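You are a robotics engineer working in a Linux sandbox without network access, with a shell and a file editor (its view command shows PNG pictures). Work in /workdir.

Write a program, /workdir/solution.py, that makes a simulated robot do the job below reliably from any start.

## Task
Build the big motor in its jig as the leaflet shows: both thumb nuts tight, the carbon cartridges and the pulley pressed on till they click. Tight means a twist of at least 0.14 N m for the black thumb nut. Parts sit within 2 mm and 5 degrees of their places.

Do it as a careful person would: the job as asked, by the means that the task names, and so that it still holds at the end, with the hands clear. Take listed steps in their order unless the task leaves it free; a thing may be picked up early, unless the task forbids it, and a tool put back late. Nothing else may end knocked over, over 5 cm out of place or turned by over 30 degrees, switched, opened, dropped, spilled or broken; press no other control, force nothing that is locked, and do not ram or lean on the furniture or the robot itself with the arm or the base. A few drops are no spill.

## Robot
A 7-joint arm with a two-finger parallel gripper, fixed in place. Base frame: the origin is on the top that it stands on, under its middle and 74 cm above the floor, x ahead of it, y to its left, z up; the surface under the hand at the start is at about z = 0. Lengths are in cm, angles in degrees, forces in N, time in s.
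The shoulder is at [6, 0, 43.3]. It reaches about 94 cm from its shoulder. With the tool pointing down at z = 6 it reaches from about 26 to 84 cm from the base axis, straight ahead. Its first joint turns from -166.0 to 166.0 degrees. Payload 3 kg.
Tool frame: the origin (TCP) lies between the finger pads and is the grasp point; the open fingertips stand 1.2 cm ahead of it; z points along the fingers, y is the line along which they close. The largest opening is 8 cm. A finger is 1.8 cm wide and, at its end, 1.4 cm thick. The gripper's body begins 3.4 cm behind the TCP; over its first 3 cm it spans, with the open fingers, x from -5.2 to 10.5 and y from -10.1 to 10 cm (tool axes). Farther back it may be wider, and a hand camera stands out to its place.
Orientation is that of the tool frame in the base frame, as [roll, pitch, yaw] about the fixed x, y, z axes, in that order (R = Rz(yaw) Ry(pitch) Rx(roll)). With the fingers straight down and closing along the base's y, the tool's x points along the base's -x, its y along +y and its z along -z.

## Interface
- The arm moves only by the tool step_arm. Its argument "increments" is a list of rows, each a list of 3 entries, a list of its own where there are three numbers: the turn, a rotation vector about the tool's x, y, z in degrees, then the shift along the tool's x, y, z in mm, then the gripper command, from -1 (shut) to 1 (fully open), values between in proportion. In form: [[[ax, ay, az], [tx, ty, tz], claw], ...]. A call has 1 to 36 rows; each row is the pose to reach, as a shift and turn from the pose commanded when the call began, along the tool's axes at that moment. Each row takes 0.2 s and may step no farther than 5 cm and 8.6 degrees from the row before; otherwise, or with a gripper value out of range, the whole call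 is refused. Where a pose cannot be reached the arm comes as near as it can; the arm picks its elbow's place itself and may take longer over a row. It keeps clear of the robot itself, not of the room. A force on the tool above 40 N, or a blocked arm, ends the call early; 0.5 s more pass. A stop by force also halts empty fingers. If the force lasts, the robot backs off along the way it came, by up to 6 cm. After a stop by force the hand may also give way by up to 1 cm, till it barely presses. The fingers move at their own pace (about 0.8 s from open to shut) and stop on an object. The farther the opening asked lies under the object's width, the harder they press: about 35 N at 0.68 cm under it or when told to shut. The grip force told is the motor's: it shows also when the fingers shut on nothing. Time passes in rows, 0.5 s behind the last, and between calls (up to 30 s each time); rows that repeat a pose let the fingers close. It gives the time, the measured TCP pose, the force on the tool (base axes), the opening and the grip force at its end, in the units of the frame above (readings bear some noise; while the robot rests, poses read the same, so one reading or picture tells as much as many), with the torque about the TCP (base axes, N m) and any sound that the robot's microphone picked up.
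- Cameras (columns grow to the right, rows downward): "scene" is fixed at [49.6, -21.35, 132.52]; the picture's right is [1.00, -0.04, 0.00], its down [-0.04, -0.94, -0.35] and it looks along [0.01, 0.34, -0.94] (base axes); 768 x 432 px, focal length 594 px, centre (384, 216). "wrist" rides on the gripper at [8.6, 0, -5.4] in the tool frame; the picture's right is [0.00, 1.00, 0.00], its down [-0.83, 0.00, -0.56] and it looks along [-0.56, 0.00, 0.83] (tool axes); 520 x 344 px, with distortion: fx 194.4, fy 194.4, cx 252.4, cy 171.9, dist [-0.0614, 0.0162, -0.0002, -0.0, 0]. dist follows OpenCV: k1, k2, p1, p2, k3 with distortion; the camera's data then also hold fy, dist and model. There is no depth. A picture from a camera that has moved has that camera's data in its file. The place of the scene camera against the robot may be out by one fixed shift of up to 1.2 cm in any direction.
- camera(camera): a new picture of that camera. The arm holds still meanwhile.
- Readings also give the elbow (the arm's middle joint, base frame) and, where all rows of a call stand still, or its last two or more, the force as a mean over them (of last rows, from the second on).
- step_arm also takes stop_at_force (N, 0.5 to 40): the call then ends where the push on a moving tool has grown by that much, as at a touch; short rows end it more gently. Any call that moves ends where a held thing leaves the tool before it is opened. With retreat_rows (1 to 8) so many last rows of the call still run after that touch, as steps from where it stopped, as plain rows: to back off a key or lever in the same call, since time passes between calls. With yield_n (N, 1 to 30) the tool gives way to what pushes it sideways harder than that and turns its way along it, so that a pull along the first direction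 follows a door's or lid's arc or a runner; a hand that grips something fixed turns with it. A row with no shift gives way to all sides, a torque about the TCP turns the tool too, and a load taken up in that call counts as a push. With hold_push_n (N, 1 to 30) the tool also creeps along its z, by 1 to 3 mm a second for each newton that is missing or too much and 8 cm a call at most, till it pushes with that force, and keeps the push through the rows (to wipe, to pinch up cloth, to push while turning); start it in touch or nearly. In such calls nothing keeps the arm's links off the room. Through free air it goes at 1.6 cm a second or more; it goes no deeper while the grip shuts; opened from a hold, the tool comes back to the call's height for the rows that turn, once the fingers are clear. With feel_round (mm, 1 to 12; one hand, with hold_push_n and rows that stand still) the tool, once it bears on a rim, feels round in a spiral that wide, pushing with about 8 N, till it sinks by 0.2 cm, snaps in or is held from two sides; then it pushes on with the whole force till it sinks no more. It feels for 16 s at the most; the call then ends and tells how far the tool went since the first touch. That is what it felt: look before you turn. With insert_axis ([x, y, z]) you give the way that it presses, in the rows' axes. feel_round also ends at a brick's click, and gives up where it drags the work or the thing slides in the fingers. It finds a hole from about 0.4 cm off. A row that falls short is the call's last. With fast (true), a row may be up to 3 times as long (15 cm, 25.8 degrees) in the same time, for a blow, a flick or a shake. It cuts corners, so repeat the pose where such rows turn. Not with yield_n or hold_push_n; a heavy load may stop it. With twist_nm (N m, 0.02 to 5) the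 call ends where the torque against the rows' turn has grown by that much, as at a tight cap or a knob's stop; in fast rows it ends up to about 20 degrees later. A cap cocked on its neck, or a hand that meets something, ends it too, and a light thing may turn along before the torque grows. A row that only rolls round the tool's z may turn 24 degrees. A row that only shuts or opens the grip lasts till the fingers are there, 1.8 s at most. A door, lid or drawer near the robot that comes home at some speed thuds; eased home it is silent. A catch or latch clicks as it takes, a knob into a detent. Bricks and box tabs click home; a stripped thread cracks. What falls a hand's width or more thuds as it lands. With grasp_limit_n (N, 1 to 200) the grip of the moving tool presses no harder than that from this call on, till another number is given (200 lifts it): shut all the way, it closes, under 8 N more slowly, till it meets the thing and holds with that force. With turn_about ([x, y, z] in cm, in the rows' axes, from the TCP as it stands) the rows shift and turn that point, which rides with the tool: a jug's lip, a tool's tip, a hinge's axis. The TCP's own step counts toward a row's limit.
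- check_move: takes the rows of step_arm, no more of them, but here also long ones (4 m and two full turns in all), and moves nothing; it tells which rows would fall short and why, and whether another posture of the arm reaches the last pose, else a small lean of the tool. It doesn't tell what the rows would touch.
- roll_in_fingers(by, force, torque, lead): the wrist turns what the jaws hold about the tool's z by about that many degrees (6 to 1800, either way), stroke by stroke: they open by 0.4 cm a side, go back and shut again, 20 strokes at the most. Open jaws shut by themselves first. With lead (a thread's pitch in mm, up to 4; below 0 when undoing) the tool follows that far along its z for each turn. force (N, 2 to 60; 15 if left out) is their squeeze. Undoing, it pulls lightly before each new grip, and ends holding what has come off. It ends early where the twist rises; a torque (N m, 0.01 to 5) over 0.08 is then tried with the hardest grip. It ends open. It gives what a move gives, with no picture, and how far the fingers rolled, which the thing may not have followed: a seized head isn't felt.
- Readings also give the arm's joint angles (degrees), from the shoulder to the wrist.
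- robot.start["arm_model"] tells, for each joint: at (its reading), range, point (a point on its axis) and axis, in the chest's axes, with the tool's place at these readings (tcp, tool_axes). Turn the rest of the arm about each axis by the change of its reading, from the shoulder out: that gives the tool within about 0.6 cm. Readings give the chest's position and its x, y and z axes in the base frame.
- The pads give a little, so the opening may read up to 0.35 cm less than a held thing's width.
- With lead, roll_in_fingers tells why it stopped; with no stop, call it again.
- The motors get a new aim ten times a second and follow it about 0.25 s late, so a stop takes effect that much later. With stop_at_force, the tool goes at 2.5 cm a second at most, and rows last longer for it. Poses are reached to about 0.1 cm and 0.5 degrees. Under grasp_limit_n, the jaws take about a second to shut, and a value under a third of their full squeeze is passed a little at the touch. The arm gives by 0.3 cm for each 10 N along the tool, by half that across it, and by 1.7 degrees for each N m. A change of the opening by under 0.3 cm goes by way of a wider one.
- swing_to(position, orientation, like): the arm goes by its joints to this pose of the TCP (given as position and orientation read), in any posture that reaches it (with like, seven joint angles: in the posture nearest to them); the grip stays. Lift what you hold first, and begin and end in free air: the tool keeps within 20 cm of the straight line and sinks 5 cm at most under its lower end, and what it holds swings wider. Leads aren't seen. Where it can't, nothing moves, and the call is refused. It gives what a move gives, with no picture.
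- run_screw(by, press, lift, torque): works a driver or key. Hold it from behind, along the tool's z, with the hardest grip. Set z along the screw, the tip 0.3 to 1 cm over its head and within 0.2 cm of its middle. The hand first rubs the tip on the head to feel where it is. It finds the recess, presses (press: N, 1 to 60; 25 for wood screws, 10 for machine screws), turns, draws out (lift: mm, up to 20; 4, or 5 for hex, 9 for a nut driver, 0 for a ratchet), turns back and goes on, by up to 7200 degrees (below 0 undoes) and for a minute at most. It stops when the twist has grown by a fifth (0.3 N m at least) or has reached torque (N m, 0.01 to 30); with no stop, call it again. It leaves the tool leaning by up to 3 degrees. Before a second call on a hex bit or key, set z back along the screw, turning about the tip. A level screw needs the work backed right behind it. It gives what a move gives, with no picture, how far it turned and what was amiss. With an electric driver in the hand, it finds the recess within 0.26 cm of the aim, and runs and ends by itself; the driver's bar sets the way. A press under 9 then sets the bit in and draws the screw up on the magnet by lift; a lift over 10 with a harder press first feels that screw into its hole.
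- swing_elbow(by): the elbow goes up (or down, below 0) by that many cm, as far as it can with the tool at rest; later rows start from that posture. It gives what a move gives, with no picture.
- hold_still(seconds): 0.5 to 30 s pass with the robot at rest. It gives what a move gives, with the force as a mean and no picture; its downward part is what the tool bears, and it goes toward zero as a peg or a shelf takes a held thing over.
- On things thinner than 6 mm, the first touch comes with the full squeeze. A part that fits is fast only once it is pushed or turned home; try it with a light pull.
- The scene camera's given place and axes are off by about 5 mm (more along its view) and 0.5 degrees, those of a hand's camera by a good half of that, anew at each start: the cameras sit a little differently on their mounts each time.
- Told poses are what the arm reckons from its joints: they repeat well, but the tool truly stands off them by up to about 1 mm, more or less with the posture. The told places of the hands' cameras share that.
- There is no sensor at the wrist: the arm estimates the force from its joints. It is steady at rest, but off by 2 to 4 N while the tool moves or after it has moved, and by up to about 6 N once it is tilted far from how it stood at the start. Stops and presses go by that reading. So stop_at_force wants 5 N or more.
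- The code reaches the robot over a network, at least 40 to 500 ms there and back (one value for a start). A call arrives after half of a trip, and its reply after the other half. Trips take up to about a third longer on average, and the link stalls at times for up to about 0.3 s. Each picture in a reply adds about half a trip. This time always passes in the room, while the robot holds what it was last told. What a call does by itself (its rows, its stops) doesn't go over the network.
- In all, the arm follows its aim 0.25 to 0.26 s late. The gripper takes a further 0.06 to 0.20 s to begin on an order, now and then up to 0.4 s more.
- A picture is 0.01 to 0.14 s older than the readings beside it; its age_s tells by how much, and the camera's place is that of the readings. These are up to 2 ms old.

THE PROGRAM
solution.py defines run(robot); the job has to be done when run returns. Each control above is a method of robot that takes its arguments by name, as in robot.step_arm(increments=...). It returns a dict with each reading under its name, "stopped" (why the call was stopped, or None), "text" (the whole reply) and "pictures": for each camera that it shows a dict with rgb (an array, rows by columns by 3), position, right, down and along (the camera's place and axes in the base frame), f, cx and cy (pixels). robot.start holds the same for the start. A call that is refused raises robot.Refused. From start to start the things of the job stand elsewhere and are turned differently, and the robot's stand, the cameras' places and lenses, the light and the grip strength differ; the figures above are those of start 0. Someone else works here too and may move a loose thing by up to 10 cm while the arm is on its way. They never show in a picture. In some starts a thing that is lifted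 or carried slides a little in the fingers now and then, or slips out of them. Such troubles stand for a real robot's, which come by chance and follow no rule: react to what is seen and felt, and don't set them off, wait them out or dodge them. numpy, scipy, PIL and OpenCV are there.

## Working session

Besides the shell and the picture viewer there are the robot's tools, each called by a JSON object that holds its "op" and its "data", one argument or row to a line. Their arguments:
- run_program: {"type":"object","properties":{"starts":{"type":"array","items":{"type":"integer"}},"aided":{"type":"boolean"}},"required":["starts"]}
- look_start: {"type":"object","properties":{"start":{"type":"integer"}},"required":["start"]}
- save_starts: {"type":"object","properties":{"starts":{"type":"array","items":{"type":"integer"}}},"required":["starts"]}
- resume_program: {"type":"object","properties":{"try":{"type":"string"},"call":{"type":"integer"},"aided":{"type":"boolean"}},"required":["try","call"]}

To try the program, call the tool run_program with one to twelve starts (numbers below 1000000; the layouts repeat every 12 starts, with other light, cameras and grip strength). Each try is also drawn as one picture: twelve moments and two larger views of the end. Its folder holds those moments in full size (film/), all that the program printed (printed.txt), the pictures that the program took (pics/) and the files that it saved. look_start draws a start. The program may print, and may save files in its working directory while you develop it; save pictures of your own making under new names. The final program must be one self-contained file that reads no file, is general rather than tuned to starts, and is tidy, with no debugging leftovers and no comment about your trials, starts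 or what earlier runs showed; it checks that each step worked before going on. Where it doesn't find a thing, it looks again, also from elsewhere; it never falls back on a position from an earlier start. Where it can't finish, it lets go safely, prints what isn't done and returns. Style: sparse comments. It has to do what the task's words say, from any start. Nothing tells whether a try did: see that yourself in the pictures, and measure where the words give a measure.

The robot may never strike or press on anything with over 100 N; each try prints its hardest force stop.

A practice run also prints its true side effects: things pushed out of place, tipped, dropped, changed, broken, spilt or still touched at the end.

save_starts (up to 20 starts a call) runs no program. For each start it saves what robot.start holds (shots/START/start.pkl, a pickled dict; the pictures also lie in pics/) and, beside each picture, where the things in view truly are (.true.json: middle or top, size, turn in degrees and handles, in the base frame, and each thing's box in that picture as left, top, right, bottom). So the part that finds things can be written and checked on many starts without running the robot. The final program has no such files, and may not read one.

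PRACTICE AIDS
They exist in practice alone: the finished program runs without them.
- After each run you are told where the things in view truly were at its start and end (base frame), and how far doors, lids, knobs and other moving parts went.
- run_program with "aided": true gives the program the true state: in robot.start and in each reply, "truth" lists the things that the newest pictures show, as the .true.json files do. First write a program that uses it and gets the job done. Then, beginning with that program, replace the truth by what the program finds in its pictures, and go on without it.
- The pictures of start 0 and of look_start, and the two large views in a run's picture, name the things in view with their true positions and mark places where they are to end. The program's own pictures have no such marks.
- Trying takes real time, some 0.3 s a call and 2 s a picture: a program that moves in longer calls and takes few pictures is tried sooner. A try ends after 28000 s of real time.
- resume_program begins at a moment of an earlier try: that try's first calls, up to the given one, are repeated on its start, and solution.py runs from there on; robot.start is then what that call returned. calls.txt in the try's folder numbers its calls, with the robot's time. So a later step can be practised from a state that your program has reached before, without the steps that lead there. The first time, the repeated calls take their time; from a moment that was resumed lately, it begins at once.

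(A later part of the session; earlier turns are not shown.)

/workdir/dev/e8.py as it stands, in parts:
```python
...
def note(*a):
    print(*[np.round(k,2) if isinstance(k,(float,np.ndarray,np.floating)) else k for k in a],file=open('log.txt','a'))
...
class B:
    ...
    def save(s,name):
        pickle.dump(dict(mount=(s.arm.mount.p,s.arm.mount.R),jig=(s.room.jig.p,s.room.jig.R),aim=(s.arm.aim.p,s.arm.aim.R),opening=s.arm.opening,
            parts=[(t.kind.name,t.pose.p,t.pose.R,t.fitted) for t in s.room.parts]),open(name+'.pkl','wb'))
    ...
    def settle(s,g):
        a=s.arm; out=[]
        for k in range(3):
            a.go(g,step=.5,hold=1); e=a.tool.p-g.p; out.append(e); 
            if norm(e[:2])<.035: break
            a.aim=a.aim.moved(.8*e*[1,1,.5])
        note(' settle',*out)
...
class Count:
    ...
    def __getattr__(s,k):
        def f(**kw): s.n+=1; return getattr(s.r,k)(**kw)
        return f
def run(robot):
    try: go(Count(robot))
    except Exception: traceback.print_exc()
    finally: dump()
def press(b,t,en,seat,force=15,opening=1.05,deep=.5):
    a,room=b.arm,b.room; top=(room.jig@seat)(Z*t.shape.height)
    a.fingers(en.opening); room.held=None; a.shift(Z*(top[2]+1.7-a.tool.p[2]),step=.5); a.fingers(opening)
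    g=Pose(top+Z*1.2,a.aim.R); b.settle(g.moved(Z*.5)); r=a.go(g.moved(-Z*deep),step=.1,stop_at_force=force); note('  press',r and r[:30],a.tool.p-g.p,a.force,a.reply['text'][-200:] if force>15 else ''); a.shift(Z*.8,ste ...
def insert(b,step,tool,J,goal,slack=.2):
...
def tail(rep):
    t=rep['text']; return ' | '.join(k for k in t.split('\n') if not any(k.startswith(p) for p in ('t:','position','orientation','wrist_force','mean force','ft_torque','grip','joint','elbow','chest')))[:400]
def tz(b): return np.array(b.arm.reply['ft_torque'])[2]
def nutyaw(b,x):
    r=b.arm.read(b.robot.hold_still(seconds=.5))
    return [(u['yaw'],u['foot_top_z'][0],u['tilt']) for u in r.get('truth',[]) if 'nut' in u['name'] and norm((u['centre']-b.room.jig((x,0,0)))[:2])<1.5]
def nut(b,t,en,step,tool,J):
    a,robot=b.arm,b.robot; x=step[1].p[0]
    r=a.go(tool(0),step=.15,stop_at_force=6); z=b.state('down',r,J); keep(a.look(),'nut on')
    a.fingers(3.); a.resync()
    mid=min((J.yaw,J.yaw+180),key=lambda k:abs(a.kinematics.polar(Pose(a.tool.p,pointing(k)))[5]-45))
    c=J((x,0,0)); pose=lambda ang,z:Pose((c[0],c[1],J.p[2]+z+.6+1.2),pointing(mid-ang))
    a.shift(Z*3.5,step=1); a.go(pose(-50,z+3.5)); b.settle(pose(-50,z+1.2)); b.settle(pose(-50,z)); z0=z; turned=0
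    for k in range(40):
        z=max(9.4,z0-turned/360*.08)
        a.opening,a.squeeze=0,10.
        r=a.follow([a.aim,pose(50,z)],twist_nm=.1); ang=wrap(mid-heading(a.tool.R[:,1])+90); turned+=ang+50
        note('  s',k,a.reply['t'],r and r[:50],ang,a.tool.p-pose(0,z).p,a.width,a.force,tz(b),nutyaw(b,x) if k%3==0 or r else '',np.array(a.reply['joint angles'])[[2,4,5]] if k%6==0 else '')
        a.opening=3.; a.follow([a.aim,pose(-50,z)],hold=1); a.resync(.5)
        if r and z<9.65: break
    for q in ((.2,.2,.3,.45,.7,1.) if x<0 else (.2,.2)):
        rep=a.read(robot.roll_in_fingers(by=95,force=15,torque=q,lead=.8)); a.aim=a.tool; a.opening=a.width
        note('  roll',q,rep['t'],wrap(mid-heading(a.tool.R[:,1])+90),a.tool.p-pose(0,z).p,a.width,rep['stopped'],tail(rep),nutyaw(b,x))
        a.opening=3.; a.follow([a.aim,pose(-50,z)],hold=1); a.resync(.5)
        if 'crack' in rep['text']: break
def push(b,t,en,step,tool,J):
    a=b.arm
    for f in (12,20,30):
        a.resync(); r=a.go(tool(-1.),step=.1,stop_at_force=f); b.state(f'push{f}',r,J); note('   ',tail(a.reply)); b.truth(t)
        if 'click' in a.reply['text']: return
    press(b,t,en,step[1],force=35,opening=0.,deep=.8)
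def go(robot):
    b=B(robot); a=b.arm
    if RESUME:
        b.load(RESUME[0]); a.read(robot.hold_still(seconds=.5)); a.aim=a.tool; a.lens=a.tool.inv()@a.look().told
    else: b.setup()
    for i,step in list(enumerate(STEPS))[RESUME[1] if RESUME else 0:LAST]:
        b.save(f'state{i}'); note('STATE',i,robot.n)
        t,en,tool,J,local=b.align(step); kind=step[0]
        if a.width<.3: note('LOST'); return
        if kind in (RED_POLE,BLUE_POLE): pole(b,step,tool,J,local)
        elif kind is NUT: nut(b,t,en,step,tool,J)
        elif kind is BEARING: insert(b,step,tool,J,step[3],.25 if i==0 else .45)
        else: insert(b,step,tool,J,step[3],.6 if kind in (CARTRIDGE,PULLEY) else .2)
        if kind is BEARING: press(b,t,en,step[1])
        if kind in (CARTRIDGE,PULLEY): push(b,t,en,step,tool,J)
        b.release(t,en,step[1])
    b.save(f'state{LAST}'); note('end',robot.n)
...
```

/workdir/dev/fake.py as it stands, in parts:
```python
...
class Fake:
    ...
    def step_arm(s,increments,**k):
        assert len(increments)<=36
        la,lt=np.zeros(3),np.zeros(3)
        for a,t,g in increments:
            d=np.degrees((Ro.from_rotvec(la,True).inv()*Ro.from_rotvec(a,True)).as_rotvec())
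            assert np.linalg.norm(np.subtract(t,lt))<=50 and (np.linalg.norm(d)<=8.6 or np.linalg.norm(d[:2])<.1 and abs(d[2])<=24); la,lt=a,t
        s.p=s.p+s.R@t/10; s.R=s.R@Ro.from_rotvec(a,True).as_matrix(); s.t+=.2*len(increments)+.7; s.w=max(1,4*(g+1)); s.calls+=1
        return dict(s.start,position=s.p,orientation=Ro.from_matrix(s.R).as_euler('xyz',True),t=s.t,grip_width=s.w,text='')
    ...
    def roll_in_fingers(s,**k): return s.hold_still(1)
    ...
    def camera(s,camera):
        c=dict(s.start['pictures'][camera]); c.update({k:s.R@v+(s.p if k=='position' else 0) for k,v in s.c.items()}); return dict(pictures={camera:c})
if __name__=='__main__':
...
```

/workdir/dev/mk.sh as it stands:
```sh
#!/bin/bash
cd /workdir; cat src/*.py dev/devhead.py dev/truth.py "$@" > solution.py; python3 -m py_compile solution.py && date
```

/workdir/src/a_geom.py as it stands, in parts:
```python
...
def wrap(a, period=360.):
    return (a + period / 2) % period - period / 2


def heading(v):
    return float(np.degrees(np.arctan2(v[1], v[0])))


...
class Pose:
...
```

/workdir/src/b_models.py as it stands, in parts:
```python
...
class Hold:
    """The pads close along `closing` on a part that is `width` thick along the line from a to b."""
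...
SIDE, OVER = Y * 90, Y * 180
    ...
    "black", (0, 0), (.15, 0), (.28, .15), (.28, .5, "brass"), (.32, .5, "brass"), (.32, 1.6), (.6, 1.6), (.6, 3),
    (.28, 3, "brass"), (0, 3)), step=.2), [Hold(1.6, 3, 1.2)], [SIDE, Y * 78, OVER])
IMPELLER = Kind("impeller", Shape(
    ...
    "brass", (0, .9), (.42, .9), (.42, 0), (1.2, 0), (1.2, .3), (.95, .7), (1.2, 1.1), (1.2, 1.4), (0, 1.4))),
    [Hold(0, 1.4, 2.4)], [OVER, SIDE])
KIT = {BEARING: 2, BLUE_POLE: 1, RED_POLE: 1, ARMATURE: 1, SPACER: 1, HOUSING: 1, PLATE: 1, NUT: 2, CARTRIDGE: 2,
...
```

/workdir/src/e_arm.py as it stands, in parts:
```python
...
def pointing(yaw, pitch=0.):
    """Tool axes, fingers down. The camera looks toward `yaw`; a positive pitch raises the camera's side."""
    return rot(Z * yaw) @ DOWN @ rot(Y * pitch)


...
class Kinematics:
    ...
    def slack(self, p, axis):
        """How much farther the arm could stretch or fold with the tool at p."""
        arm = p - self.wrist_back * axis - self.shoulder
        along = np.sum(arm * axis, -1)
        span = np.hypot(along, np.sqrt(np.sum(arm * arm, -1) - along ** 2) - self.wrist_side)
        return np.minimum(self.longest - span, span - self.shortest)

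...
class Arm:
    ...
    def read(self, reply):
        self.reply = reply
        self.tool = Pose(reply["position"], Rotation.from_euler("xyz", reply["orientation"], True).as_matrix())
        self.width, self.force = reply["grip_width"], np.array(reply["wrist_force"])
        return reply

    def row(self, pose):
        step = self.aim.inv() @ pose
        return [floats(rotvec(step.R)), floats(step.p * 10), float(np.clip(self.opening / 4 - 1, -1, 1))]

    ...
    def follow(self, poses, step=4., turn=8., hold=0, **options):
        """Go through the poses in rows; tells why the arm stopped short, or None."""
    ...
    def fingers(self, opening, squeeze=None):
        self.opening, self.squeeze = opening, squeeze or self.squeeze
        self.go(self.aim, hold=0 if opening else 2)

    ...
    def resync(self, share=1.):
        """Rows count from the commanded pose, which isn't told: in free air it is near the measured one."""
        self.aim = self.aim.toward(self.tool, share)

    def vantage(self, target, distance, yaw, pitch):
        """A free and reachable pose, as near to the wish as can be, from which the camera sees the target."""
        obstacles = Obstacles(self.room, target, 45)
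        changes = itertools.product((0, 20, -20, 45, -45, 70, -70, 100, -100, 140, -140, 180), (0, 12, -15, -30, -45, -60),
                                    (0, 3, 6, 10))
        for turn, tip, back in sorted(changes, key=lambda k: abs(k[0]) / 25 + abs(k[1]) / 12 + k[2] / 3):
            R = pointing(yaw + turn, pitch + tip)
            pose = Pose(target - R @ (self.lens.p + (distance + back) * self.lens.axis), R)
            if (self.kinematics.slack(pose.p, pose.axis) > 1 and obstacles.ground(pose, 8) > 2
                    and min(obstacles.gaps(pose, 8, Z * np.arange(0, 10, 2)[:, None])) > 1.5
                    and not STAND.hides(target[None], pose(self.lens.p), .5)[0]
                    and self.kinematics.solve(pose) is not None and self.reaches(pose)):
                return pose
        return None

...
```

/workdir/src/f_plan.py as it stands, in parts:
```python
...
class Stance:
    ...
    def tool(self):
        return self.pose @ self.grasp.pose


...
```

```bash
cd /workdir; cut -c1-420 runs/017_start38/log.txt | sed 's/stopped in row [0-9]*: the force on the tool */STOP /; s/ T \[.*\] *\[\]//' | grep -v -E "settle|pick|anchor|inhand" | head -150
```

```text
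STATE 8 2
thumb nut t 334.4 calls 2
 grip None [-0.01  0.07  0.  ] [-0.01  0.07  0.  ] 1.9 14.1 [ 0.  -0.9  1.1]
  down STOP at [-3.2  -0.03  9.93] aimz 9.93 F [-1.7 -1.9  1.4]
  s 0 375.2 None 49.95 [ 0.03 -0.06  0.01] 2.04 [-1.8 -4.3  1.2] 0.0 [(133.0, 9.9, 0)] [-7.8 15.5 11.5]
  s 1 381.0 stopped in row 4: the torque grew by the amount as -37.35 [ 0.05 -0.04 -0.03] 2.04 [-0.7 -0.7 -0.7] 0.05 [(120.0, 9.8, 0)] 
  s 2 386.4 stopped in row 5: the torque grew by the amount as -25.55 [ 0.05 -0.06 -0.05] 1.9 [-0.9 -1.8  1.6] -0.08 [(94.0, 9.8, 0)] 
  s 3 392.3 stopped in row 5: the torque grew by the amount as -25.55 [ 0.05 -0.04  0.06] 2.04 [ 0.4 -2.1 -0.3] 0.0 [(70.0, 9.8, 0)] 
  s 4 399.6 None 50.15 [-0.01 -0.09 -0.03] 1.9 [ 1.8 -3.5  0.5] -0.01  
  s 5 404.9 stopped in row 6: the torque grew by the amount as -26.65 [ 0.01 -0.04  0.02] 1.99 [-0.4  0.   0.7] 0.05 [(-49.0, 9.8, 0)] 
  s 6 411.1 stopped in row 6: the torque grew by the amount as -16.25 [ 0.05 -0.04 -0.01] 2.02 [-0.6 -0.8 -0.1] 0.06 [(-83.0, 9.8, 0)] [ 3.2 -6.3 10.7]
  s 7 418.6 None 50.15 [-0.01 -0.05 -0.03] 2.04 [-1.2 -1.   0.7] -0.04  
  s 8 424.6 stopped in row 9: the torque grew by the amount as 0.75 [ 0.06 -0.08  0.02] 2.04 [-2.1 -2.5  0.4] 0.05 [(126.0, 9.8, 0)] 
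  s 9 432.9 None 50.25 [ 0.01 -0.09 -0.02] 1.97 [ 1.5 -3.6  0.1] -0.05 [(25.0, 9.8, 0)] 
  s 10 439.8 stopped in row 7: the torque grew by the amount as -7.35 [ 0.03 -0.05  0.02] 1.9 [-0.8 -1.4  0. ] 0.02 [(-15.0, 9.7, 0)] 
  s 11 448.1 None 50.25 [ 0.02 -0.06 -0.02] 1.9 [-0.6 -3.8  0.7] 0.02  
  s 12 454.7 None 50.45 [ 0.04 -0.09 -0.06] 1.9 [ 1.6 -5.  -0.8] 0.11 [(152.0, 9.7, 0)] [-7.7 16.8 10.7]
  s 13 460.3 stopped in row 4: the torque grew by the amount as -33.45 [ 0.01 -0.02  0.01] 1.9 [-0.6 -1.   0.5] -0.03 [(146.0, 9.7, 0)] 
  s 14 467.3 stopped in row 9: the torque grew by the amount as 7.65 [ 0.01 -0.06 -0.03] 2.04 [-0.5 -2.1 -0.2] 0.04 [(88.0, 9.7, 0)] 
  s 15 475.4 stopped in row 10: the torque grew by the amount a 16.05 [ 0.02 -0.07 -0.01] 2.04 [-1.7 -1.9  0. ] 0.04 [(22.0, 9.7, 0)] 
  s 16 482.1 stopped in row 3: the torque grew by the amount as -38.75 [0.06 0.01 0.05] 1.9 [-1.1 -1.7  0.1] 0.07 [(16.0, 9.7, 0)] 
  s 17 490.1 None 50.35 [ 0.02 -0.04  0.04] 1.9 [-2.6 -4.3  1. ] 0.1  
  s 18 494.0 stopped in row 1: the torque grew by the amount as -50.05 [ 0.02 -0.01  0.01] 1.99 [-0.4 -0.4 -0.1] 0.04 [(-72.0, 9.6, 0)] [  7.9 -16.8  11. ]
  s 19 500.9 None 50.65 [-0.   -0.09  0.01] 1.9 [ 0.  -3.1  0.7] 0.17  
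  s 20 507.3 None 50.65 [-0.02 -0.04 -0.02] 1.97 [-0.8 -3.3  0. ] 0.02  
  s 21 513.0 stopped in row 8: the torque grew by the amount as -9.15 [ 0.06 -0.04  0.06] 2.04 [-0.6 -1.1 -0.5] 0.0 [(61.0, 9.6, 0)] 
  roll 0.2 525.3 45.05 [-0.   -0.09  0.03] 3.19 None stops so far: 1, the hardest at 40 N | fingers rolled: 95.0 | strokes: 2 [(-34.0, 9.6, 0)]
  roll 0.2 537.8 44.95 [-0.   -0.09 -0.04] 3.22 None stops so far: 1, the hardest at 40 N | fingers rolled: 95.0 | strokes: 2 [(-129.0, 9.6, 0)]
  roll 0.3 550.3 45.05 [-0.03 -0.05 -0.06] 3.24 None stops so far: 1, the hardest at 40 N | fingers rolled: 95.0 | strokes: 2 [(137.0, 9.5, 0)]
  roll 0.45 563.1 44.85 [ 0.05 -0.14 -0.01] 3.22 None stops so far: 1, the hardest at 40 N | fingers rolled: 95.0 | strokes: 2 [(41.0, 9.5, 0)]
  roll 0.7 575.8 44.85 [ 0.01 -0.09 -0.01] 3.19 None stops so far: 1, the hardest at 40 N | fingers rolled: 95.0 | strokes: 2 [(-54.0, 9.5, 0)]
  roll 1.0 588.2 45.15 [ 0.06 -0.11 -0.01] 3.17 None stops so far: 1, the hardest at 40 N | fingers rolled: 95.0 | strokes: 2 [(-149.0, 9.5, 0)]
  TRUE [-3.25 -0.14 10.18] -149.0 0 [9.5, 10.9]
STATE 9 115
thumb nut t 598.5 calls 115
 grip None [-0.02  0.02 -0.05] [-0.01  0.01 -0.03] 2.02 13.7 [-0.1 -0.4  1.1]
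  down STOP at [ 3.42 -0.03  9.89] aimz 9.89 F [-0.1 -0.6  3.2]
  s 0 639.3 stopped in row 6: the torque grew by the amount as -22.29 [ 0.12 -0.12  0.03] 1.9 [-0.1 -2.7  1.3] 0.03 [(-45.0, 9.9, 0)] [  6.7 -11.2  17.1]
  s 1 646.8 None 50.11 [ 0.1  -0.07  0.02] 2.04 [-0.5 -3.7 -0.1] -0.03  
  s 2 653.2 None 50.51 [ 0.03 -0.07  0.02] 1.92 [ 2.  -2.5 -0.5] -0.03  
  s 3 659.9 None 50.41 [ 0.1  -0.11  0.04] 1.9 [ 2.4 -4.5  1.5] 0.05 [(17.0, 9.8, 0)] 
  s 4 666.7 stopped in row 8: the torque grew by the amount as -5.49 [ 0.16 -0.11  0.02] 1.9 [ 0.7 -1.2 -2.1] 0.01 [(-17.0, 9.8, 0)] 
  s 5 672.6 stopped in row 2: the torque grew by the amount as -46.29 [ 0.1  -0.08  0.  ] 1.9 [-1.3 -2.6  0.9] -0.1 [(-21.0, 9.8, 0)] 
  s 6 679.5 None 50.01 [ 0.1  -0.1   0.06] 1.9 [ 0.7 -3.7  0.4] -0.05 [(-117.0, 9.8, 1)] [-7.2 11.7 17.2]
  s 7 685.4 stopped in row 5: the torque grew by the amount as -36.79 [ 0.17 -0.04  0.1 ] 1.92 [-1.9 -1.3  1.1] -0.03 [(-125.0, 9.8, 0)] 
  s 8 692.0 stopped in row 6: the torque grew by the amount as -15.19 [ 0.09 -0.13  0.01] 2.04 [-1.6 -2.1  0.9] 0.02 [(-159.0, 9.8, 0)] 
  s 9 697.7 stopped in row 4: the torque grew by the amount as -38.79 [ 0.18 -0.06  0.04] 1.92 [ 1.2 -3.   1.1] 0.07 [(-164.0, 9.8, 0)] 
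  s 10 704.6 None 50.51 [ 0.09 -0.03  0.07] 1.92 [ 1.  -3.8 -0.7] 0.06  
  s 11 711.4 None 50.21 [ 0.07 -0.09  0.04] 1.9 [ 0.8 -6.   1.9] -0.09  
  s 12 718.0 None 50.31 [ 0.06 -0.03  0.01] 1.92 [ 1.1 -3.4  0.3] 0.09 [(-72.0, 9.7, 0)] [-7.7 12.6 17.4]
  s 13 726.5 None 50.21 [ 0.12 -0.13  0.06] 1.92 [ 3.5 -4.7  2.6] 0.07  
  s 14 733.0 stopped in row 10: the torque grew by the amount a 2.31 [ 0.12 -0.13  0.04] 1.92 [ 0.4 -2.5  0.2] 0.13 [(155.0, 9.7, 0)] 
  s 15 739.3 stopped in row 4: the torque grew by the amount as -32.29 [ 0.13 -0.08  0.03] 1.9 [ 1.1 -1.3 -1.4] -0.17 [(145.0, 9.7, 0)] 
  s 16 745.7 stopped in row 9: the torque grew by the amount as -3.29 [ 0.1  -0.1   0.04] 2.04 [-1.4 -1.7  1. ] 0.03 [(98.0, 9.7, 0)] 
  s 17 754.7 stopped in row 13: the torque grew by the amount a 27.61 [ 0.12 -0.13  0.03] 2.04 [-1.1 -3.1 -0.1] 0.05 [(23.0, 9.6, 0)] 
  s 18 763.8 None 50.21 [ 0.09 -0.12  0.1 ] 1.9 [ 2.6 -2.7  1.9] 0.05 [(-72.0, 9.7, 1)] [-7.9 13.2 17.3]
  s 19 773.3 None 50.31 [ 0.1  -0.07  0.07] 1.92 [ 2.8 -2.7  1.6] -0.02  
  s 20 780.5 None 50.41 [ 0.08 -0.06  0.06] 1.9 [ 2.1 -3.7  0.1] 0.06  
  s 21 787.7 None 50.41 [ 0.13 -0.11  0.08] 1.9 [ 1.1 -3.8  2. ] -0.03 [(18.0, 9.6, 0)] 
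  s 22 795.0 None 50.51 [ 0.07 -0.08  0.06] 1.92 [ 0.  -4.4  2.8] 0.04  
  s 23 801.5 stopped in row 9: the torque grew by the amount as 3.61 [ 0.11 -0.09  0.03] 1.9 [-0.3 -3.6 -0.4] 0.12 [(-116.0, 9.5, 0)] 
  roll 0.2 813.5 44.91 [ 0.04 -0.07 -0.02] 3.19 None stops so far: 1, the hardest at 40 N | fingers rolled: 95.0 | strokes: 2 [(157.0, 9.5, 0)]
  roll 0.2 826.7 45.21 [ 0.1  -0.11 -0.02] 3.1 None stops so far: 1, the hardest at 40 N | fingers rolled: 95.0 | strokes: 2 [(67.0, 9.5, 0)]
  TRUE [-3.35 -0.04 10.18] -149.0 0 [9.5, 10.9]
  TRUE [ 3.25 -0.06 10.18] 67.0 0 [9.5, 10.9]
STATE 10 218
carbon cartridge t 837.7 calls 218
 grip None [ 0.03 -0.03 -0.03] [ 0.03 -0.03 -0.03] 1.1 14.7 [-2.3 -1.9  1.9]
  down STOP at [0.01 2.04 8.27] aimz 8.27 F [ 0.  -0.6  0.2]
  push12 STOP at [0.04 2.08 8.04] aimz 8.04 F [-0.5 -0.5  1.1]
    stops so far: 1, the hardest at 40 N | STOP changed by as much as was asked; the commanded pose now lies on the row's line, as far along as the tool got
  TRUE [-0.04  2.05  9.58] -109.0 0 [8.1, 11.1]
  push20 STOP at [0.06 2.06 8.03] aimz 8.03 F [-1.6 -0.7  1.2]
    stops so far: 1, the hardest at 40 N | STOP changed by as much as was asked; the commanded pose now lies on the row's line, as far along as the tool got
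  TRUE [-0.14  1.95  9.58] -109.0 1 [8.1, 11.1]
  push30 STOP at [0.01 2.   8.03] aimz 8.03 F [-1.2 -0.5  2.3]
    stops so far: 1, the hardest at 40 N | STOP changed by as much as was asked; the commanded pose now lies on the row's line, as far along as the tool got
  TRUE [-0.04  1.95  9.58] -109.0 0 [8.1, 11.1]
  press None [ 0.11  0.01 -0.01] [-4.  -3.8 21.6] bout the tool's z of: [230.0, -190.0]
chest position: [-0.01, 0.01, 43.3]
chest axes: [[1.0, 0.0, 0.0004], [0.0, 1.0, 0.0001], [-0.0004, -0.0001, 1.0]]
heard: snap
stops so far: 1, the hardest at 40 N
  TRUE [-0.14  1.95  9.28] -108.0 1 [7.8, 10.8]
STATE 11 258
carbon cartridge t 899.0 calls 258
 grip None [ 0.03 -0.   -0.02] [ 0.02 -0.   -0.02] 1.1 14.1 [-1.1 -0.7  0.2]
  down STOP at [-0.01 -1.99  8.32] aimz 8.32 F [ 0.1 -1.1  0.3]
  push12 STOP at [ 0.07 -1.97  8.04] aimz 8.04 F [-1.1 -1.5  0. ]
    stops so far: 1, the hardest at 40 N | STOP changed by as much as was asked; the commanded pose now lies on the row's line, as far along as the tool got
  TRUE [0.06 1.85 9.28] -109.0 0 [7.8, 10.8]
  TRUE [ 0.05 -2.25  9.48] -100.0 2 [8.0, 11.1]
  push20 STOP at [ 0.07 -1.98  8.04] aimz 8.04 F [-2.  -1.3  2.2]
    stops so far: 1, the hardest at 40 N | STOP changed by as much as was asked; the commanded pose now lies on the row's line, as far along as the tool got
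  TRUE [0.06 1.85 9.28] -109.0 0 [7.8, 10.8]
  TRUE [ 0.05 -2.25  9.48] -101.0 2 [8.0, 11.1]
  push30 STOP at [ 0.09 -2.    8.03] aimz 8.03 F [-1.6  1.   2.4]
    stops so far: 1, the hardest at 40 N | STOP changed by as much as was asked; the commanded pose now lies on the row's line, as far along as the tool got
  TRUE [0.06 1.85 9.28] -109.0 0 [7.8, 10.8]
  TRUE [ 0.05 -2.25  9.48] -101.0 2 [8.0, 11.1]
  press None [ 0.06  0.05 -0.  ] [-6.  -4.5 20.9] bout the tool's z of: [240.0, -180.0]
chest position: [-0.01, 0.01, 43.3]
chest axes: [[1.0, 0.0, 0.0004], [0.0, 1.0, 0.0001], [-0.0004, -0.0001, 1.0]]
heard: snap
stops so far: 1, the hardest at 40 N
  TRUE [0.06 1.85 9.28] -109.0 0 [7.8, 10.8]
  TRUE [ 0.05 -2.15  9.28] -101.0 0 [7.8, 10.8]
STATE 12 296
impeller t 953.0 calls 296
 grip None [ 0.05 -0.01 -0.03] [ 0.05 -0.02 -0.03] 4.18 14.3 [ 0.6 -0.7  1.5]
  down STOP at [ 2.000e-02 -1.000e-02  1.006e+01] aimz 10.06 F [-2.  -1.   1.6]
  TRUE [-0.05 -0.15 10.98] -61.0 0 [10.1, 11.9]
STATE 13 320
pulley t 988.8 calls 320
 grip None [ 0.01  0.03 -0.05] [ 0.02  0.03 -0.05] 2.35 13.8 [-0.9 -2.3  1.6]
  down STOP at [1.000e-02 6.000e-02 1.197e+01] aimz 11.97 F [-1.6 -0.5  0.4]
  push12 STOP at [ 0.05  0.03 11.6 ] aimz 11.6 F [-0.2 -0.6  1. ]
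    stops so far: 1, the hardest at 40 N | STOP changed by as much as was asked; the commanded pose now lies on the row's line, as far along as the tool got
  TRUE [-0.05 -0.15 12.58] -1.0 0 [11.9, 13.3]
  push20 None at [ 0.05  0.05 11.6 ] aimz 10.9 F [-2.2 -1.2 18. ]
    stops so far: 1, the hardest at 40 N
  TRUE [ 0.05 -0.15 12.58] -1.0 0 [11.9, 13.3]
  push30 None at [ 0.09  0.05 11.59] aimz 10.9 F [-5.  -1.6 35.2]
    stops so far: 1, the hardest at 40 N
  TRUE [ 0.05 -0.15 12.58] -1.0 0 [11.9, 13.3]
  press None [-0.03  0.04 -0.78] [ 0.6 -2.3 -3.6] oints allow a turn about the tool's z of: [200.0, -210.0]
chest position: [-0.0, 0.01, 43.3]
chest axes: [[1.0, 0.0, -0.0001], [0.0, 1.0, 0.0], [0.0001, 0.0, 1.0]]
stops so far: 1, the hardest at 40 N
  TRUE [-0.05 -0.05 12.58] -2.0 0 [11.9, 13.3]
end 359
```

```bash
cd /workdir
python3 - <<'E'
s=open('/workdir/dev/e8.py').read()
s=s.replace("        def f(**kw): s.n+=1; return getattr(s.r,k)(**kw)","""        def f(**kw):
            s.n+=1; r=getattr(s.r,k)(**kw)
            if 'heard' in r['text']: note('   HEARD',[x for x in r['text'].split('\\n') if 'heard' in x],r.get('heard'),r['t'])
            return r""")
i,j=s.index('    for k in range(40):\n        z=max(9.4'),s.index('def push(')
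s=s[:i]+'''    a.squeeze=200.
    for k in range(6):
        rows=[]
        for _ in range(3):
            for w,angs in ((1.7,(-50,-30,-10,10,30,50,50)),(2.7,(50,26.5,3,-20,-40,-50))):
                a.opening=w; rows+=[a.row(Pose(a.aim.p,pointing(mid-g))) for g in angs]
        rep=a.read(robot.step_arm(increments=rows[:26],grasp_limit_n=200)); a.aim=Pose(a.aim.p,pointing(mid+50)); turned+=200
        z=max(9.4,z0-turned/360*.08); e=a.tool.p-pose(0,z).p
        note('  s',k,rep['t'],rep['stopped'],e,a.width,a.force,nutyaw(b,x),np.array(a.reply['joint angles'])[[2,4,5]])
        a.resync(.5); a.go(pose(-50,z))
    for k in range(3):
        rows=[]
        for _ in range(3):
            for w,angs in ((1.7,(-50,-26,-2,22,46,50)),(2.7,(50,26,2,-22,-46,-50))):
                a.opening=w; rows+=[a.row(Pose(a.aim.p,pointing(mid-g))) for g in angs]
        rep=a.read(robot.step_arm(increments=rows[:(36 if k<2 else 12)],grasp_limit_n=200)); a.aim=Pose(a.aim.p,pointing(mid+50)); turned+=300
        z=max(9.4,z0-turned/360*.08); e=a.tool.p-pose(0,z).p
        note('  S',k,rep['t'],rep['stopped'],e,a.width,a.force,nutyaw(b,x),np.array(a.reply['joint angles'])[[2,4,5]])
        a.resync(.5); a.go(pose(-50,z))
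    qs=[.2,.2,.3,.4,.55,.7,1.]
    for k in range(18):
        q=qs[0]
        rep=a.read(robot.roll_in_fingers(by=85,force=15,torque=q,lead=.8)); a.aim=a.tool; a.opening=a.width; ang=wrap(mid-heading(a.tool.R[:,1])+90)
        note('  roll',q,rep['t'],ang,a.tool.p-pose(0,z).p,a.width,rep['stopped'],tail(rep),nutyaw(b,x), {k:v for k,v in rep.items() if k not in ('text','truth','pictures','joint angles','chest axes','chest position','elbow','position','orientation','arm_model')} if len(qs)==7 and ang<30 else '')
        a.opening=3.; a.follow([a.aim,Pose(a.aim.p,pointing(mid+45))]); a.resync(.5); a.go(pose(-45,9.4))
        if ang<30: qs=qs[1:]
        if 'crack' in rep['text'] or not qs: break
'''+s[j:]
s=s.replace("    for f in (12,20,30):","    for f in (15,25):").replace("r=a.go(tool(-1.),step=.1","r=a.go(tool(-.7),step=.1")
s=s.replace("        if 'click' in a.reply['text']: return\n    press(b,t,en,step[1],force=35,opening=0.,deep=.8)","    a.resync()")
s=s.replace("        b.save(f'state{i}');","        if i in (9,11): continue\n        b.save(f'state{i}');")
open('/workdir/dev/e8.py','w').write(s)
m=open('/workdir/src/b_models.py').read()
m=m.replace("[Hold(1.6, 3, 1.2)], [SIDE, Y * 78, OVER])","[Hold(2.1, 3, 1.2)], [SIDE, Y * 78, OVER], squeeze=30.)").replace("[Hold(0, 1.4, 2.4)], [OVER, SIDE])","[Hold(0, 1.4, 2.4)], [OVER, SIDE], squeeze=30.)")
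open('/workdir/src/b_models.py','w').write(m)
E
dev/mk.sh dev/e8.py; rm -f /tmp/log.txt; sed -i "s/return dict(pictures={camera:c})/return dict(pictures={camera:c},text='')/" dev/fake.py; python3 dev/fake.py "[2]" 2>&1 | tail -5; grep -E "STATE|end|pick" /tmp/log.txt
```

```text
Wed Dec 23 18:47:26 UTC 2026
              ~~~~~~~~~~~~~~^^^^^^
  File "/workdir/dev/fake.py", line 16, in step_arm
    assert np.linalg.norm(np.subtract(t,lt))<=50 and (np.linalg.norm(d)<=8.6 or np.linalg.norm(d[:2])<.1 and abs(d[2])<=24); la,lt=a,t
           ^^^^^^^^^^^^^^^^^^^^^^^^^^^^^^^^^^^^^^^^^^^^^^^^^^^^^^^^^^^^^^^^^^^^^^^^^^^^^^^^^^^^^^^^^^^^^^^^^^^^^^^^^^^^^^^^
AssertionError
STATE 8 2
 pick [-0.1  -0.15  0.  ] [0.01 0.01 0.  ] ov 0.92 lean 0.0
```

```bash
cd /workdir; sed -i 's/(-50,-26,-2,22,46,50)/(-50,-26.5,-3,20,43,50)/; s/(50,26,2,-22,-46,-50)/(50,26.5,3,-20,-43,-50)/' dev/e8.py; dev/mk.sh dev/e8.py; rm -f /tmp/log.txt; python3 dev/fake.py "[2]" 2>&1 | tail -5; grep -E "STATE|end|pick" /tmp/log.txt
```

```text
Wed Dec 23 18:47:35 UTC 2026
STATE 8 2
 pick [-0.1  -0.15  0.  ] [0.01 0.01 0.  ] ov 0.92 lean 0.0
STATE 10 86
 pick [ 0.1  -0.04  0.  ] [0. 0. 0.] ov 0.74 lean 0.0
STATE 12 113
 pick [ 0.1   0.04 -0.  ] [-0. -0. -0.] ov 0.9 lean 0.0
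STATE 13 136
 pick [ 0.01 -0.1   0.  ] [0.   0.01 0.  ] ov 1.04 lean 0.0
end 163
```

{"op": "resume_program", "data": {
  "try": "015_start38",
  "call": 239,
  "aided": true
}}

```text
start 38: the program ran to its end; ended at 798 s after 165 calls; force stops 0; side effects: none; picture: runs/018_start38/film.png
truly, at the start (base frame, cm): red pole piece middle [43.2, 25.4, 3.9], turned -3.0 degrees; blue pole piece middle [20.1, 28.5, 3.9], turned 142.0 degrees; ball bearing middle [38.5, 11.0, 3.0], turned 0.0 degrees; ball bearing middle [63.5, 11.0, 3.0], turned 0.0 degrees; armature middle [63.0, 4.5, 5.5], turned 79.0 degrees; steel motor housing middle [30.2, 11.4, 4.8], turned -44.0 degrees; brass spacer middle [50.7, 3.4, 0.8], turned 82.0 degrees; motor end plate middle [59.6, 28.9, 2.5], turned 2.0 degrees; white impeller middle [74.8, 14.3, 2.7], turned -41.0 degrees; black thumb nut middle [42.0, 3.5, 0.7], turned -108.0 degrees; black thumb nut middle [86.8, 14.4, 2.5], turned -23.0 degrees; carbon cartridge middle [48.4, 9.5, 3.3], turned 78.0 degrees; carbon cartridge middle [58.0, 9.1, 3.3], turned -105.0 degrees; brass pulley middle [46.5, 4.1, 0.7], turned 10.0 degrees; motor end bell middle [51.0, 15.5, 6.2], turned 0.0 degrees
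truly, at the end (base frame, cm): white impeller middle [74.8, 14.3, 2.7], turned -41.0 degrees; black thumb nut middle [86.8, 14.4, 2.5], turned -23.0 degrees; red shop rag middle [101.4, 14.7, 1.9], its own corners [[101.1, 12.0, 0.1], [97.6, 7.8, 3.1], [103.9, 8.8, 3.4], [109.3, 24.9, 0.1]], 26% lying open; big motor board middle [51.0, 22.5, 2.6], turned 0.0 degrees; blue shop rag middle [100.0, 34.3, 1.6], its own corners [[105.1, 42.2, 1.3], [95.2, 38.7, 0.1], [97.9, 25.6, 0.2], [111.1, 33.2, 0.4]], 34% lying open; teal club t-shirt middle [81.3, 52.4, 3.2], its own corners (two of the hem, then the upper outer ends) [[73.4, 52.0, 0.1], [80.6, 52.8, 0.1], [86.2, 42.6, 0.1], [75.8, 60.1, 0.1]], the middle of its top edge [89.7, 50.2, 0.5], 20% lying open
Traceback (most recent call last):
  File "solution.py", line 1141, in run
    try: go(Count(robot))
         ~~^^^^^^^^^^^^^^
  File "solution.py", line 1223, in go
    t,en,tool,J,local=b.align(step); kind=step[0]
                      ~~~~~~~^^^^^^
  File "solution.py", line 1100, in align
    s.pick(t,st)
    ~~~~~~^^^^^^
  File "solution.py", line 1071, in pick
    a.opening=8; v1=s.see(t.middle,16,yaw+(60 if a.kinematics.polar(st.tool)[5]<45 else -60),20,t.kind.name+' far')
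                    ~~~~~^^^^^^^^^^^^^^^^^^^^^^^^^^^^^^^^^^^^^^^^^^^^^^^^^^^^^^^^^^^^^^^^^^^^^^^^^^^^^^^^^^^^^^^^^^
  File "solution.py", line 1062, in see
    g=s.arm.vantage(p,d,yaw,pitch); s.arm.travel(g); return keep(s.arm.look(),tag)
                                    ~~~~~~~~~~~~^^^
  File "solution.py", line 882, in travel
    raise Trouble(f"the arm didn't get there ({stop or 'fell short'})")
<run_path>.Trouble: the arm didn't get there (fell short)
```

```bash
cd /workdir; cut -c1-620 runs/018_start38/log.txt | sed 's/stopped in row [0-9]*: the force on the tool */STOP /; s/ T \[.*\] *\[\]//; s/stops so far: 1, the hardest at 40 N//' | grep -v -E "settle|pick|anchor|inhand" | head -150
```

```text
STATE 8 2
thumb nut t 334.4 calls 2
 grip None [-0.01  0.07  0.  ] [-0.01  0.07  0.  ] 1.9 14.1 [ 0.  -0.8  1.1]
  down STOP at [-3.22  0.02  9.97] aimz 9.96 F [ 0.7 -2.6  0.1]
  s 0 378.6 None [0.   0.03 0.01] 2.69 [-1.1 -1.6  0. ] [(31.0, 9.8, 0)] [  7.8 -17.6  11.1]
  s 1 387.9 None [-0.01  0.01  0.09] 2.66 [-0.6 -1.6  1.1] [(-172.0, 9.8, 0)] [  8.1 -17.   11.5]
  s 2 397.6 None [0.02 0.   0.01] 2.69 [ 0.3 -2.2  1.5] [(-13.0, 9.7, 0)] [  7.5 -17.   11.3]
  s 3 407.1 None [ 0.03 -0.02  0.03] 2.76 [ 1.  -1.6 -0.1] [(144.0, 9.7, 0)] [  7.9 -16.6  11.3]
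  s 4 416.6 None [-0.01  0.    0.06] 2.69 [-1.7 -0.6  0.3] [(-57.0, 9.7, 0)] [  7.3 -16.6  10.9]
  s 5 425.9 None [0.03 0.03 0.02] 2.69 [-0.1 -0.3  0.4] [(107.0, 9.6, 0)] [  6.9 -16.5  11. ]
  S 0 438.4 None [-0.04  0.02  0.08] 2.66 [ 0.5 -0.7  0.6] [(169.0, 9.5, 0)] [  8.5 -18.1  10.9]
  S 1 451.0 None [ 0.05 -0.03  0.08] 2.66 [-1.1 -1.7 -1.3] [(-128.0, 9.5, 0)] [  7.7 -17.6  11.1]
  S 2 456.2 None [-0.01  0.    0.1 ] 2.71 [ 0.  -1.4  0.5] [(132.0, 9.5, 0)] [  7.7 -17.3  10.5]
  roll 0.2 465.6 34.9 [ 0.05 -0.02 -0.06] 3.19 None  | fingers rolled: 85.0 | strokes: 2 [(47.0, 9.4, 0)] 
  roll 0.2 477.8 40.1 [ 0.04 -0.15 -0.1 ] 3.22 None  | fingers rolled: 85.0 | strokes: 2 [(-38.0, 9.4, 0)] 
  roll 0.2 490.2 39.8 [ 0.1  -0.03 -0.08] 3.22 None  | fingers rolled: 85.0 | strokes: 2 [(-122.0, 9.4, 0)] 
  roll 0.2 513.6 16.8 [-0.07 -0.04 -0.12] 3.19 None  | fingers rolled: 85.0 | strokes: 2 [(-174.0, 9.4, 0)] {'stopped': None, 't': 513.6, 'wrist_force': [-0.8, -0.9, 0.6], 'mean force': [-0.61, -0.9, 0.67], 'ft_torque': [0.04, -0.26, 0.04], 'grip_width': 3.19, 'gripper_force': 0.1, 'stops so far': '1, the hardest at 40 N', 'fingers rolled': 85.0, 'strokes': 2}
  roll 0.2 536.1 52.0 [-0.05 -0.06 -0.14] 3.19 None  | fingers rolled: 85.0 | strokes: 3 [(180.0, 9.4, 0)] 
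  roll 0.2 557.2 31.2 [ 0.11 -0.13 -0.12] 3.24 the twist at the wrist rose to the torque asked for  | fingers rolled: 64.0 | strokes: 2 | stopped: the twist at the wrist rose to the torque asked for [(178.0, 9.4, 0)] 
  roll 0.2 580.5 48.3 [ 0.02 -0.09 -0.18] 3.22 None  | fingers rolled: 85.0 | strokes: 3 [(175.0, 9.4, 0)] 
  roll 0.2 601.2 -11.6 [-0.06 -0.07 -0.1 ] 3.24 the twist at the wrist rose to the torque asked for  | fingers rolled: 59.0 | strokes: 2 | stopped: the twist at the wrist rose to the torque asked for [(174.0, 9.4, 0)] 
  roll 0.3 614.3 40.1 [-0.05 -0.08 -0.09] 3.26 None  | fingers rolled: 85.0 | strokes: 2 [(172.0, 9.4, 0)] 
  roll 0.3 628.4 40.2 [ 0.   -0.05 -0.12] 3.24 None  | fingers rolled: 85.0 | strokes: 2 [(170.0, 9.4, 0)] 
  roll 0.3 642.6 40.2 [-0.01 -0.03 -0.12] 3.24 None  | fingers rolled: 85.0 | strokes: 2 [(168.0, 9.4, 0)] 
  roll 0.3 656.3 40.0 [-0.01 -0.04 -0.12] 3.12 None  | fingers rolled: 85.0 | strokes: 2 [(166.0, 9.4, 0)] 
  roll 0.3 670.0 40.2 [ 0.05 -0.11 -0.11] 3.1 None  | fingers rolled: 85.0 | strokes: 2 [(165.0, 9.4, 0)] 
  roll 0.3 684.2 40.1 [ 0.02 -0.07 -0.13] 3.1 None  | fingers rolled: 85.0 | strokes: 2 [(163.0, 9.4, 0)] 
  roll 0.3 698.3 40.1 [ 0.   -0.07 -0.12] 3.1 None  | fingers rolled: 85.0 | strokes: 2 [(162.0, 9.4, 0)] 
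  roll 0.3 712.7 40.2 [ 0.01 -0.08 -0.11] 3.1 None  | fingers rolled: 85.0 | strokes: 2 [(161.0, 9.4, 0)] 
  roll 0.3 725.7 39.9 [-0.04 -0.08 -0.07] 3.12 None  | fingers rolled: 85.0 | strokes: 2 [(160.0, 9.4, 0)] 
  roll 0.3 739.3 40.3 [ 0.01 -0.07 -0.1 ] 3.02 None  | fingers rolled: 85.0 | strokes: 2 [(158.0, 9.4, 0)] 
  TRUE [-3.25 -0.14 10.08] 158.0 0 [9.4, 10.8]
STATE 10 136
carbon cartridge t 749.9 calls 136
 grip None [-0.03  0.07 -0.05] [-0.03  0.06 -0.04] 1.06 26.2 [-1.6 -0.5  0.3]
  down STOP at [0.07 2.   8.36] aimz 8.36 F [-1.1 -2.4  2.4]
   HEARD ['heard: snap'] snap 782.0
  push15 STOP at [0.07 2.04 7.83] aimz 7.83 F [-0.9 -1.6  0.9]
    heard: snap |  | STOP changed by as much as was asked; the commanded pose now lies on the row's line, as far along as the tool got
  TRUE [0.06 1.95 9.38] -100.0 1 [7.9, 10.9]
  push25 None at [0.06 2.08 7.73] aimz 7.1 F [-5.  -4.2 19. ]
    
  TRUE [0.06 1.95 9.28] -101.0 1 [7.8, 10.8]
  TRUE [0.06 1.95 9.38] -101.0 1 [7.9, 10.9]
STATE 12 163
impeller t 793.0 calls 163
```

View /workdir/runs/018_start38/film.png

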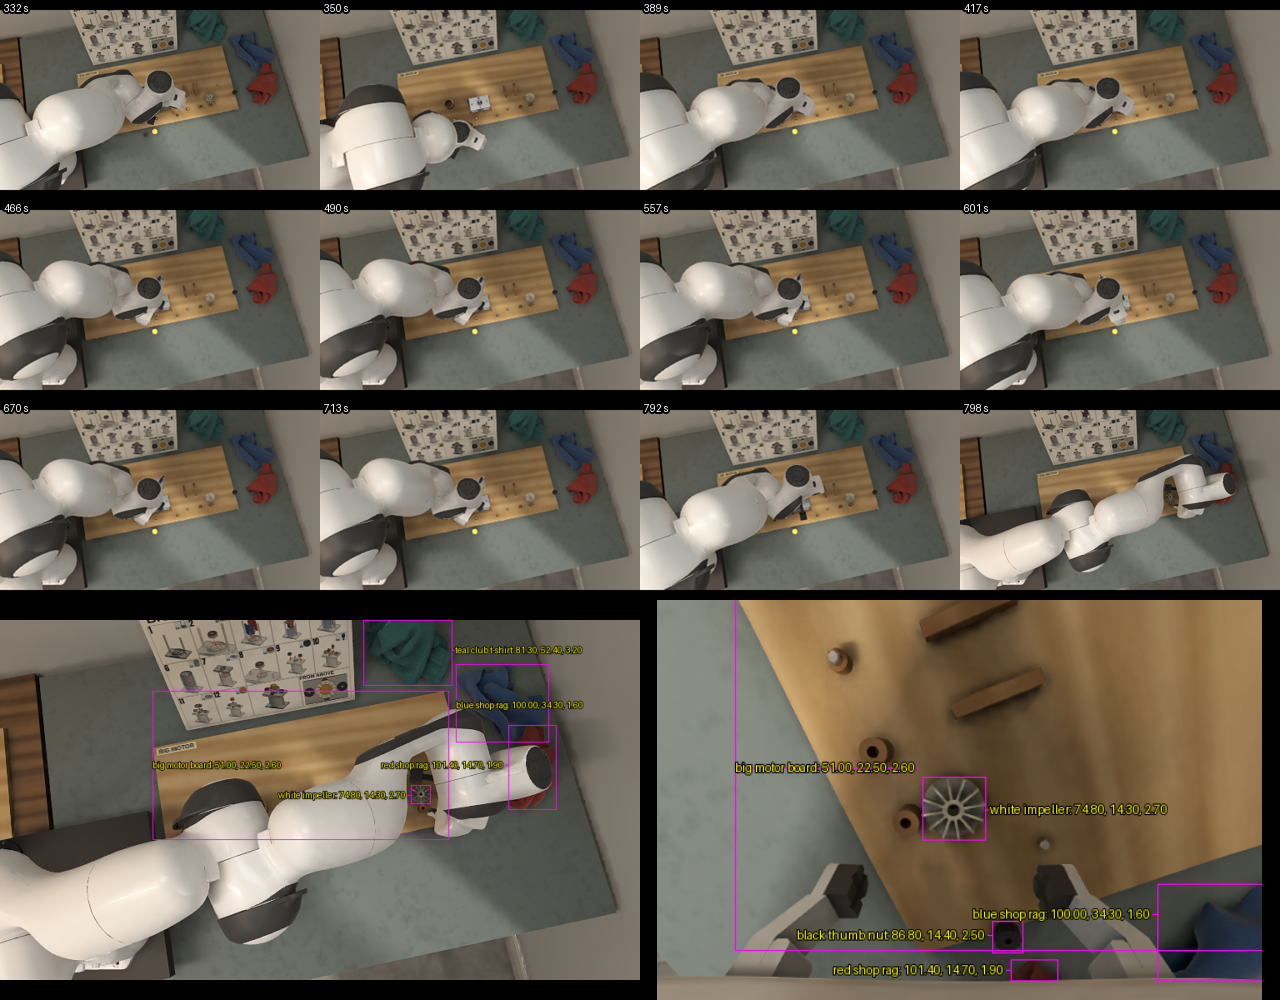

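```bash
cd /workdir; python3 - <<'E'
s=open('/workdir/dev/e8.py').read()
i,j=s.index('    for k in range(6):\n        rows=[]'),s.index('def push(')
s=s[:i]+'''    for k in range(8):
        rows=[]
        for _ in range(3):
            for w,angs in ((1.7,(-50,-26.5,-3,20,43,52)),(2.7,(52,28.5,5,-18.5,-42,-50))):
                a.opening=w; rows+=[a.row(Pose(a.aim.p,pointing(mid-g))) for g in angs]
        rep=a.read(robot.step_arm(increments=rows[:(36 if k<7 else 12)],grasp_limit_n=200)); a.aim=Pose(a.aim.p,pointing(mid+50)); turned+=300
        z=max(9.4,z0-turned/360*.08); e=a.tool.p-pose(0,z).p
        if k>5: note('  S',k,rep['t'],rep['stopped'],e,a.width,a.force,nutyaw(b,x))
        a.resync(.5); a.go(pose(-50,z))
    for sq in (0,8,8,15,25,35,200,200):
        a.go(pose(-30,9.4)); b.settle(pose(-24,9.4)); t0=tz(b); a.fingers(0 if sq else 3.,sq or 10.); out=[(a.width,a.reply['gripper_force'],tz(b))]
        for g in range(-18,31,6):
            a.go(Pose(a.aim.p,pointing(mid-g)),hold=1); out.append((a.width,tz(b)))
        a.fingers(3.); a.go(a.aim); note('  sq',sq,'open',t0,tz(b),*out,nutyaw(b,x)); a.resync(.5)
'''+s[j:]
s=s.replace("if i in (9,11)","if i in (9,10,11)").replace("    for f in (15,25):","    for f in (12,25):")
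open('/workdir/dev/e8.py','w').write(s)
m=open('/workdir/src/e_arm.py').read()
m=m.replace("self.kinematics.slack(pose.p, pose.axis) > 1 and","self.kinematics.slack(pose.p, pose.axis) > 3 and")
open('/workdir/src/e_arm.py','w').write(m)
E
sed -i 's/g=s.arm.vantage(p,d,yaw,pitch); s.arm.travel(g); return/g=s.arm.vantage(p,d,yaw,pitch); s.arm.follow(s.arm.route(g),4.8,8.4,1); note(" see",s.arm.tool.gap(g),np.array(s.arm.reply["joint angles"])); s.arm.resync(.5); return/' dev/e8.py
dev/mk.sh dev/e8.py; rm -f /tmp/log.txt; python3 dev/fake.py "[2]" 2>&1 | tail -5; grep -E "STATE|end|pick" /tmp/log.txt
```

```text
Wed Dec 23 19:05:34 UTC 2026
STATE 8 2
 pick [-0.1  -0.15  0.  ] [0.01 0.01 0.  ] ov 0.92 lean 0.0
STATE 12 169
 pick [ 0.08  0.06 -0.01] [ 0. -0. -0.] ov 0.9 lean 0.0
STATE 13 192
 pick [ 0.01 -0.1   0.  ] [0.   0.01 0.  ] ov 1.04 lean 0.0
end 219
```

{"op": "resume_program", "data": {
  "try": "015_start38",
  "call": 239,
  "aided": true
}}

```text
start 38: the program ran to its end; ended at 677 s after 237 calls; force stops 0; side effects: none; picture: runs/019_start38/film.png
truly, at the start (base frame, cm): red pole piece middle [43.2, 25.4, 3.9], turned -3.0 degrees; blue pole piece middle [20.1, 28.5, 3.9], turned 142.0 degrees; ball bearing middle [38.5, 11.0, 3.0], turned 0.0 degrees; ball bearing middle [63.5, 11.0, 3.0], turned 0.0 degrees; armature middle [63.0, 4.5, 5.5], turned 79.0 degrees; steel motor housing middle [30.2, 11.4, 4.8], turned -44.0 degrees; brass spacer middle [50.7, 3.4, 0.8], turned 82.0 degrees; motor end plate middle [59.6, 28.9, 2.5], turned 2.0 degrees; white impeller middle [74.8, 14.3, 2.7], turned -41.0 degrees; black thumb nut middle [42.0, 3.5, 0.7], turned -108.0 degrees; black thumb nut middle [86.8, 14.4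, 2.5], turned -23.0 degrees; carbon cartridge middle [48.4, 9.5, 3.3], turned 78.0 degrees; carbon cartridge middle [58.0, 9.1, 3.3], turned -105.0 degrees; brass pulley middle [46.5, 4.1, 0.7], turned 10.0 degrees; motor end bell middle [51.0, 15.5, 6.2], turned 0.0 degrees
truly, at the end (base frame, cm): steel motor housing middle [51.0, 15.5, 5.4], turned -29.0 degrees; motor end plate middle [51.0, 15.5, 9.1], turned 0.0 degrees; white impeller middle [51.0, 15.5, 11.0], turned -60.0 degrees; black thumb nut middle [47.7, 15.5, 10.1], turned 125.0 degrees; black thumb nut middle [86.8, 14.4, 2.5], turned -23.0 degrees; carbon cartridge middle [48.4, 9.5, 3.3], turned 78.0 degrees; carbon cartridge middle [58.0, 9.1, 3.3], turned -105.0 degrees; brass pulley middle [51.0, 15.5, 12.6], turned 0.0 degrees; motor end bell middle [51.0, 15.5, 6.2], turned 0.0 degrees; big motor board middle [51.0, 22.5, 2.6], turned 0.0 degrees; leaflet middle [44.5, 51.0, 13.3], turned 0.0 degrees
```

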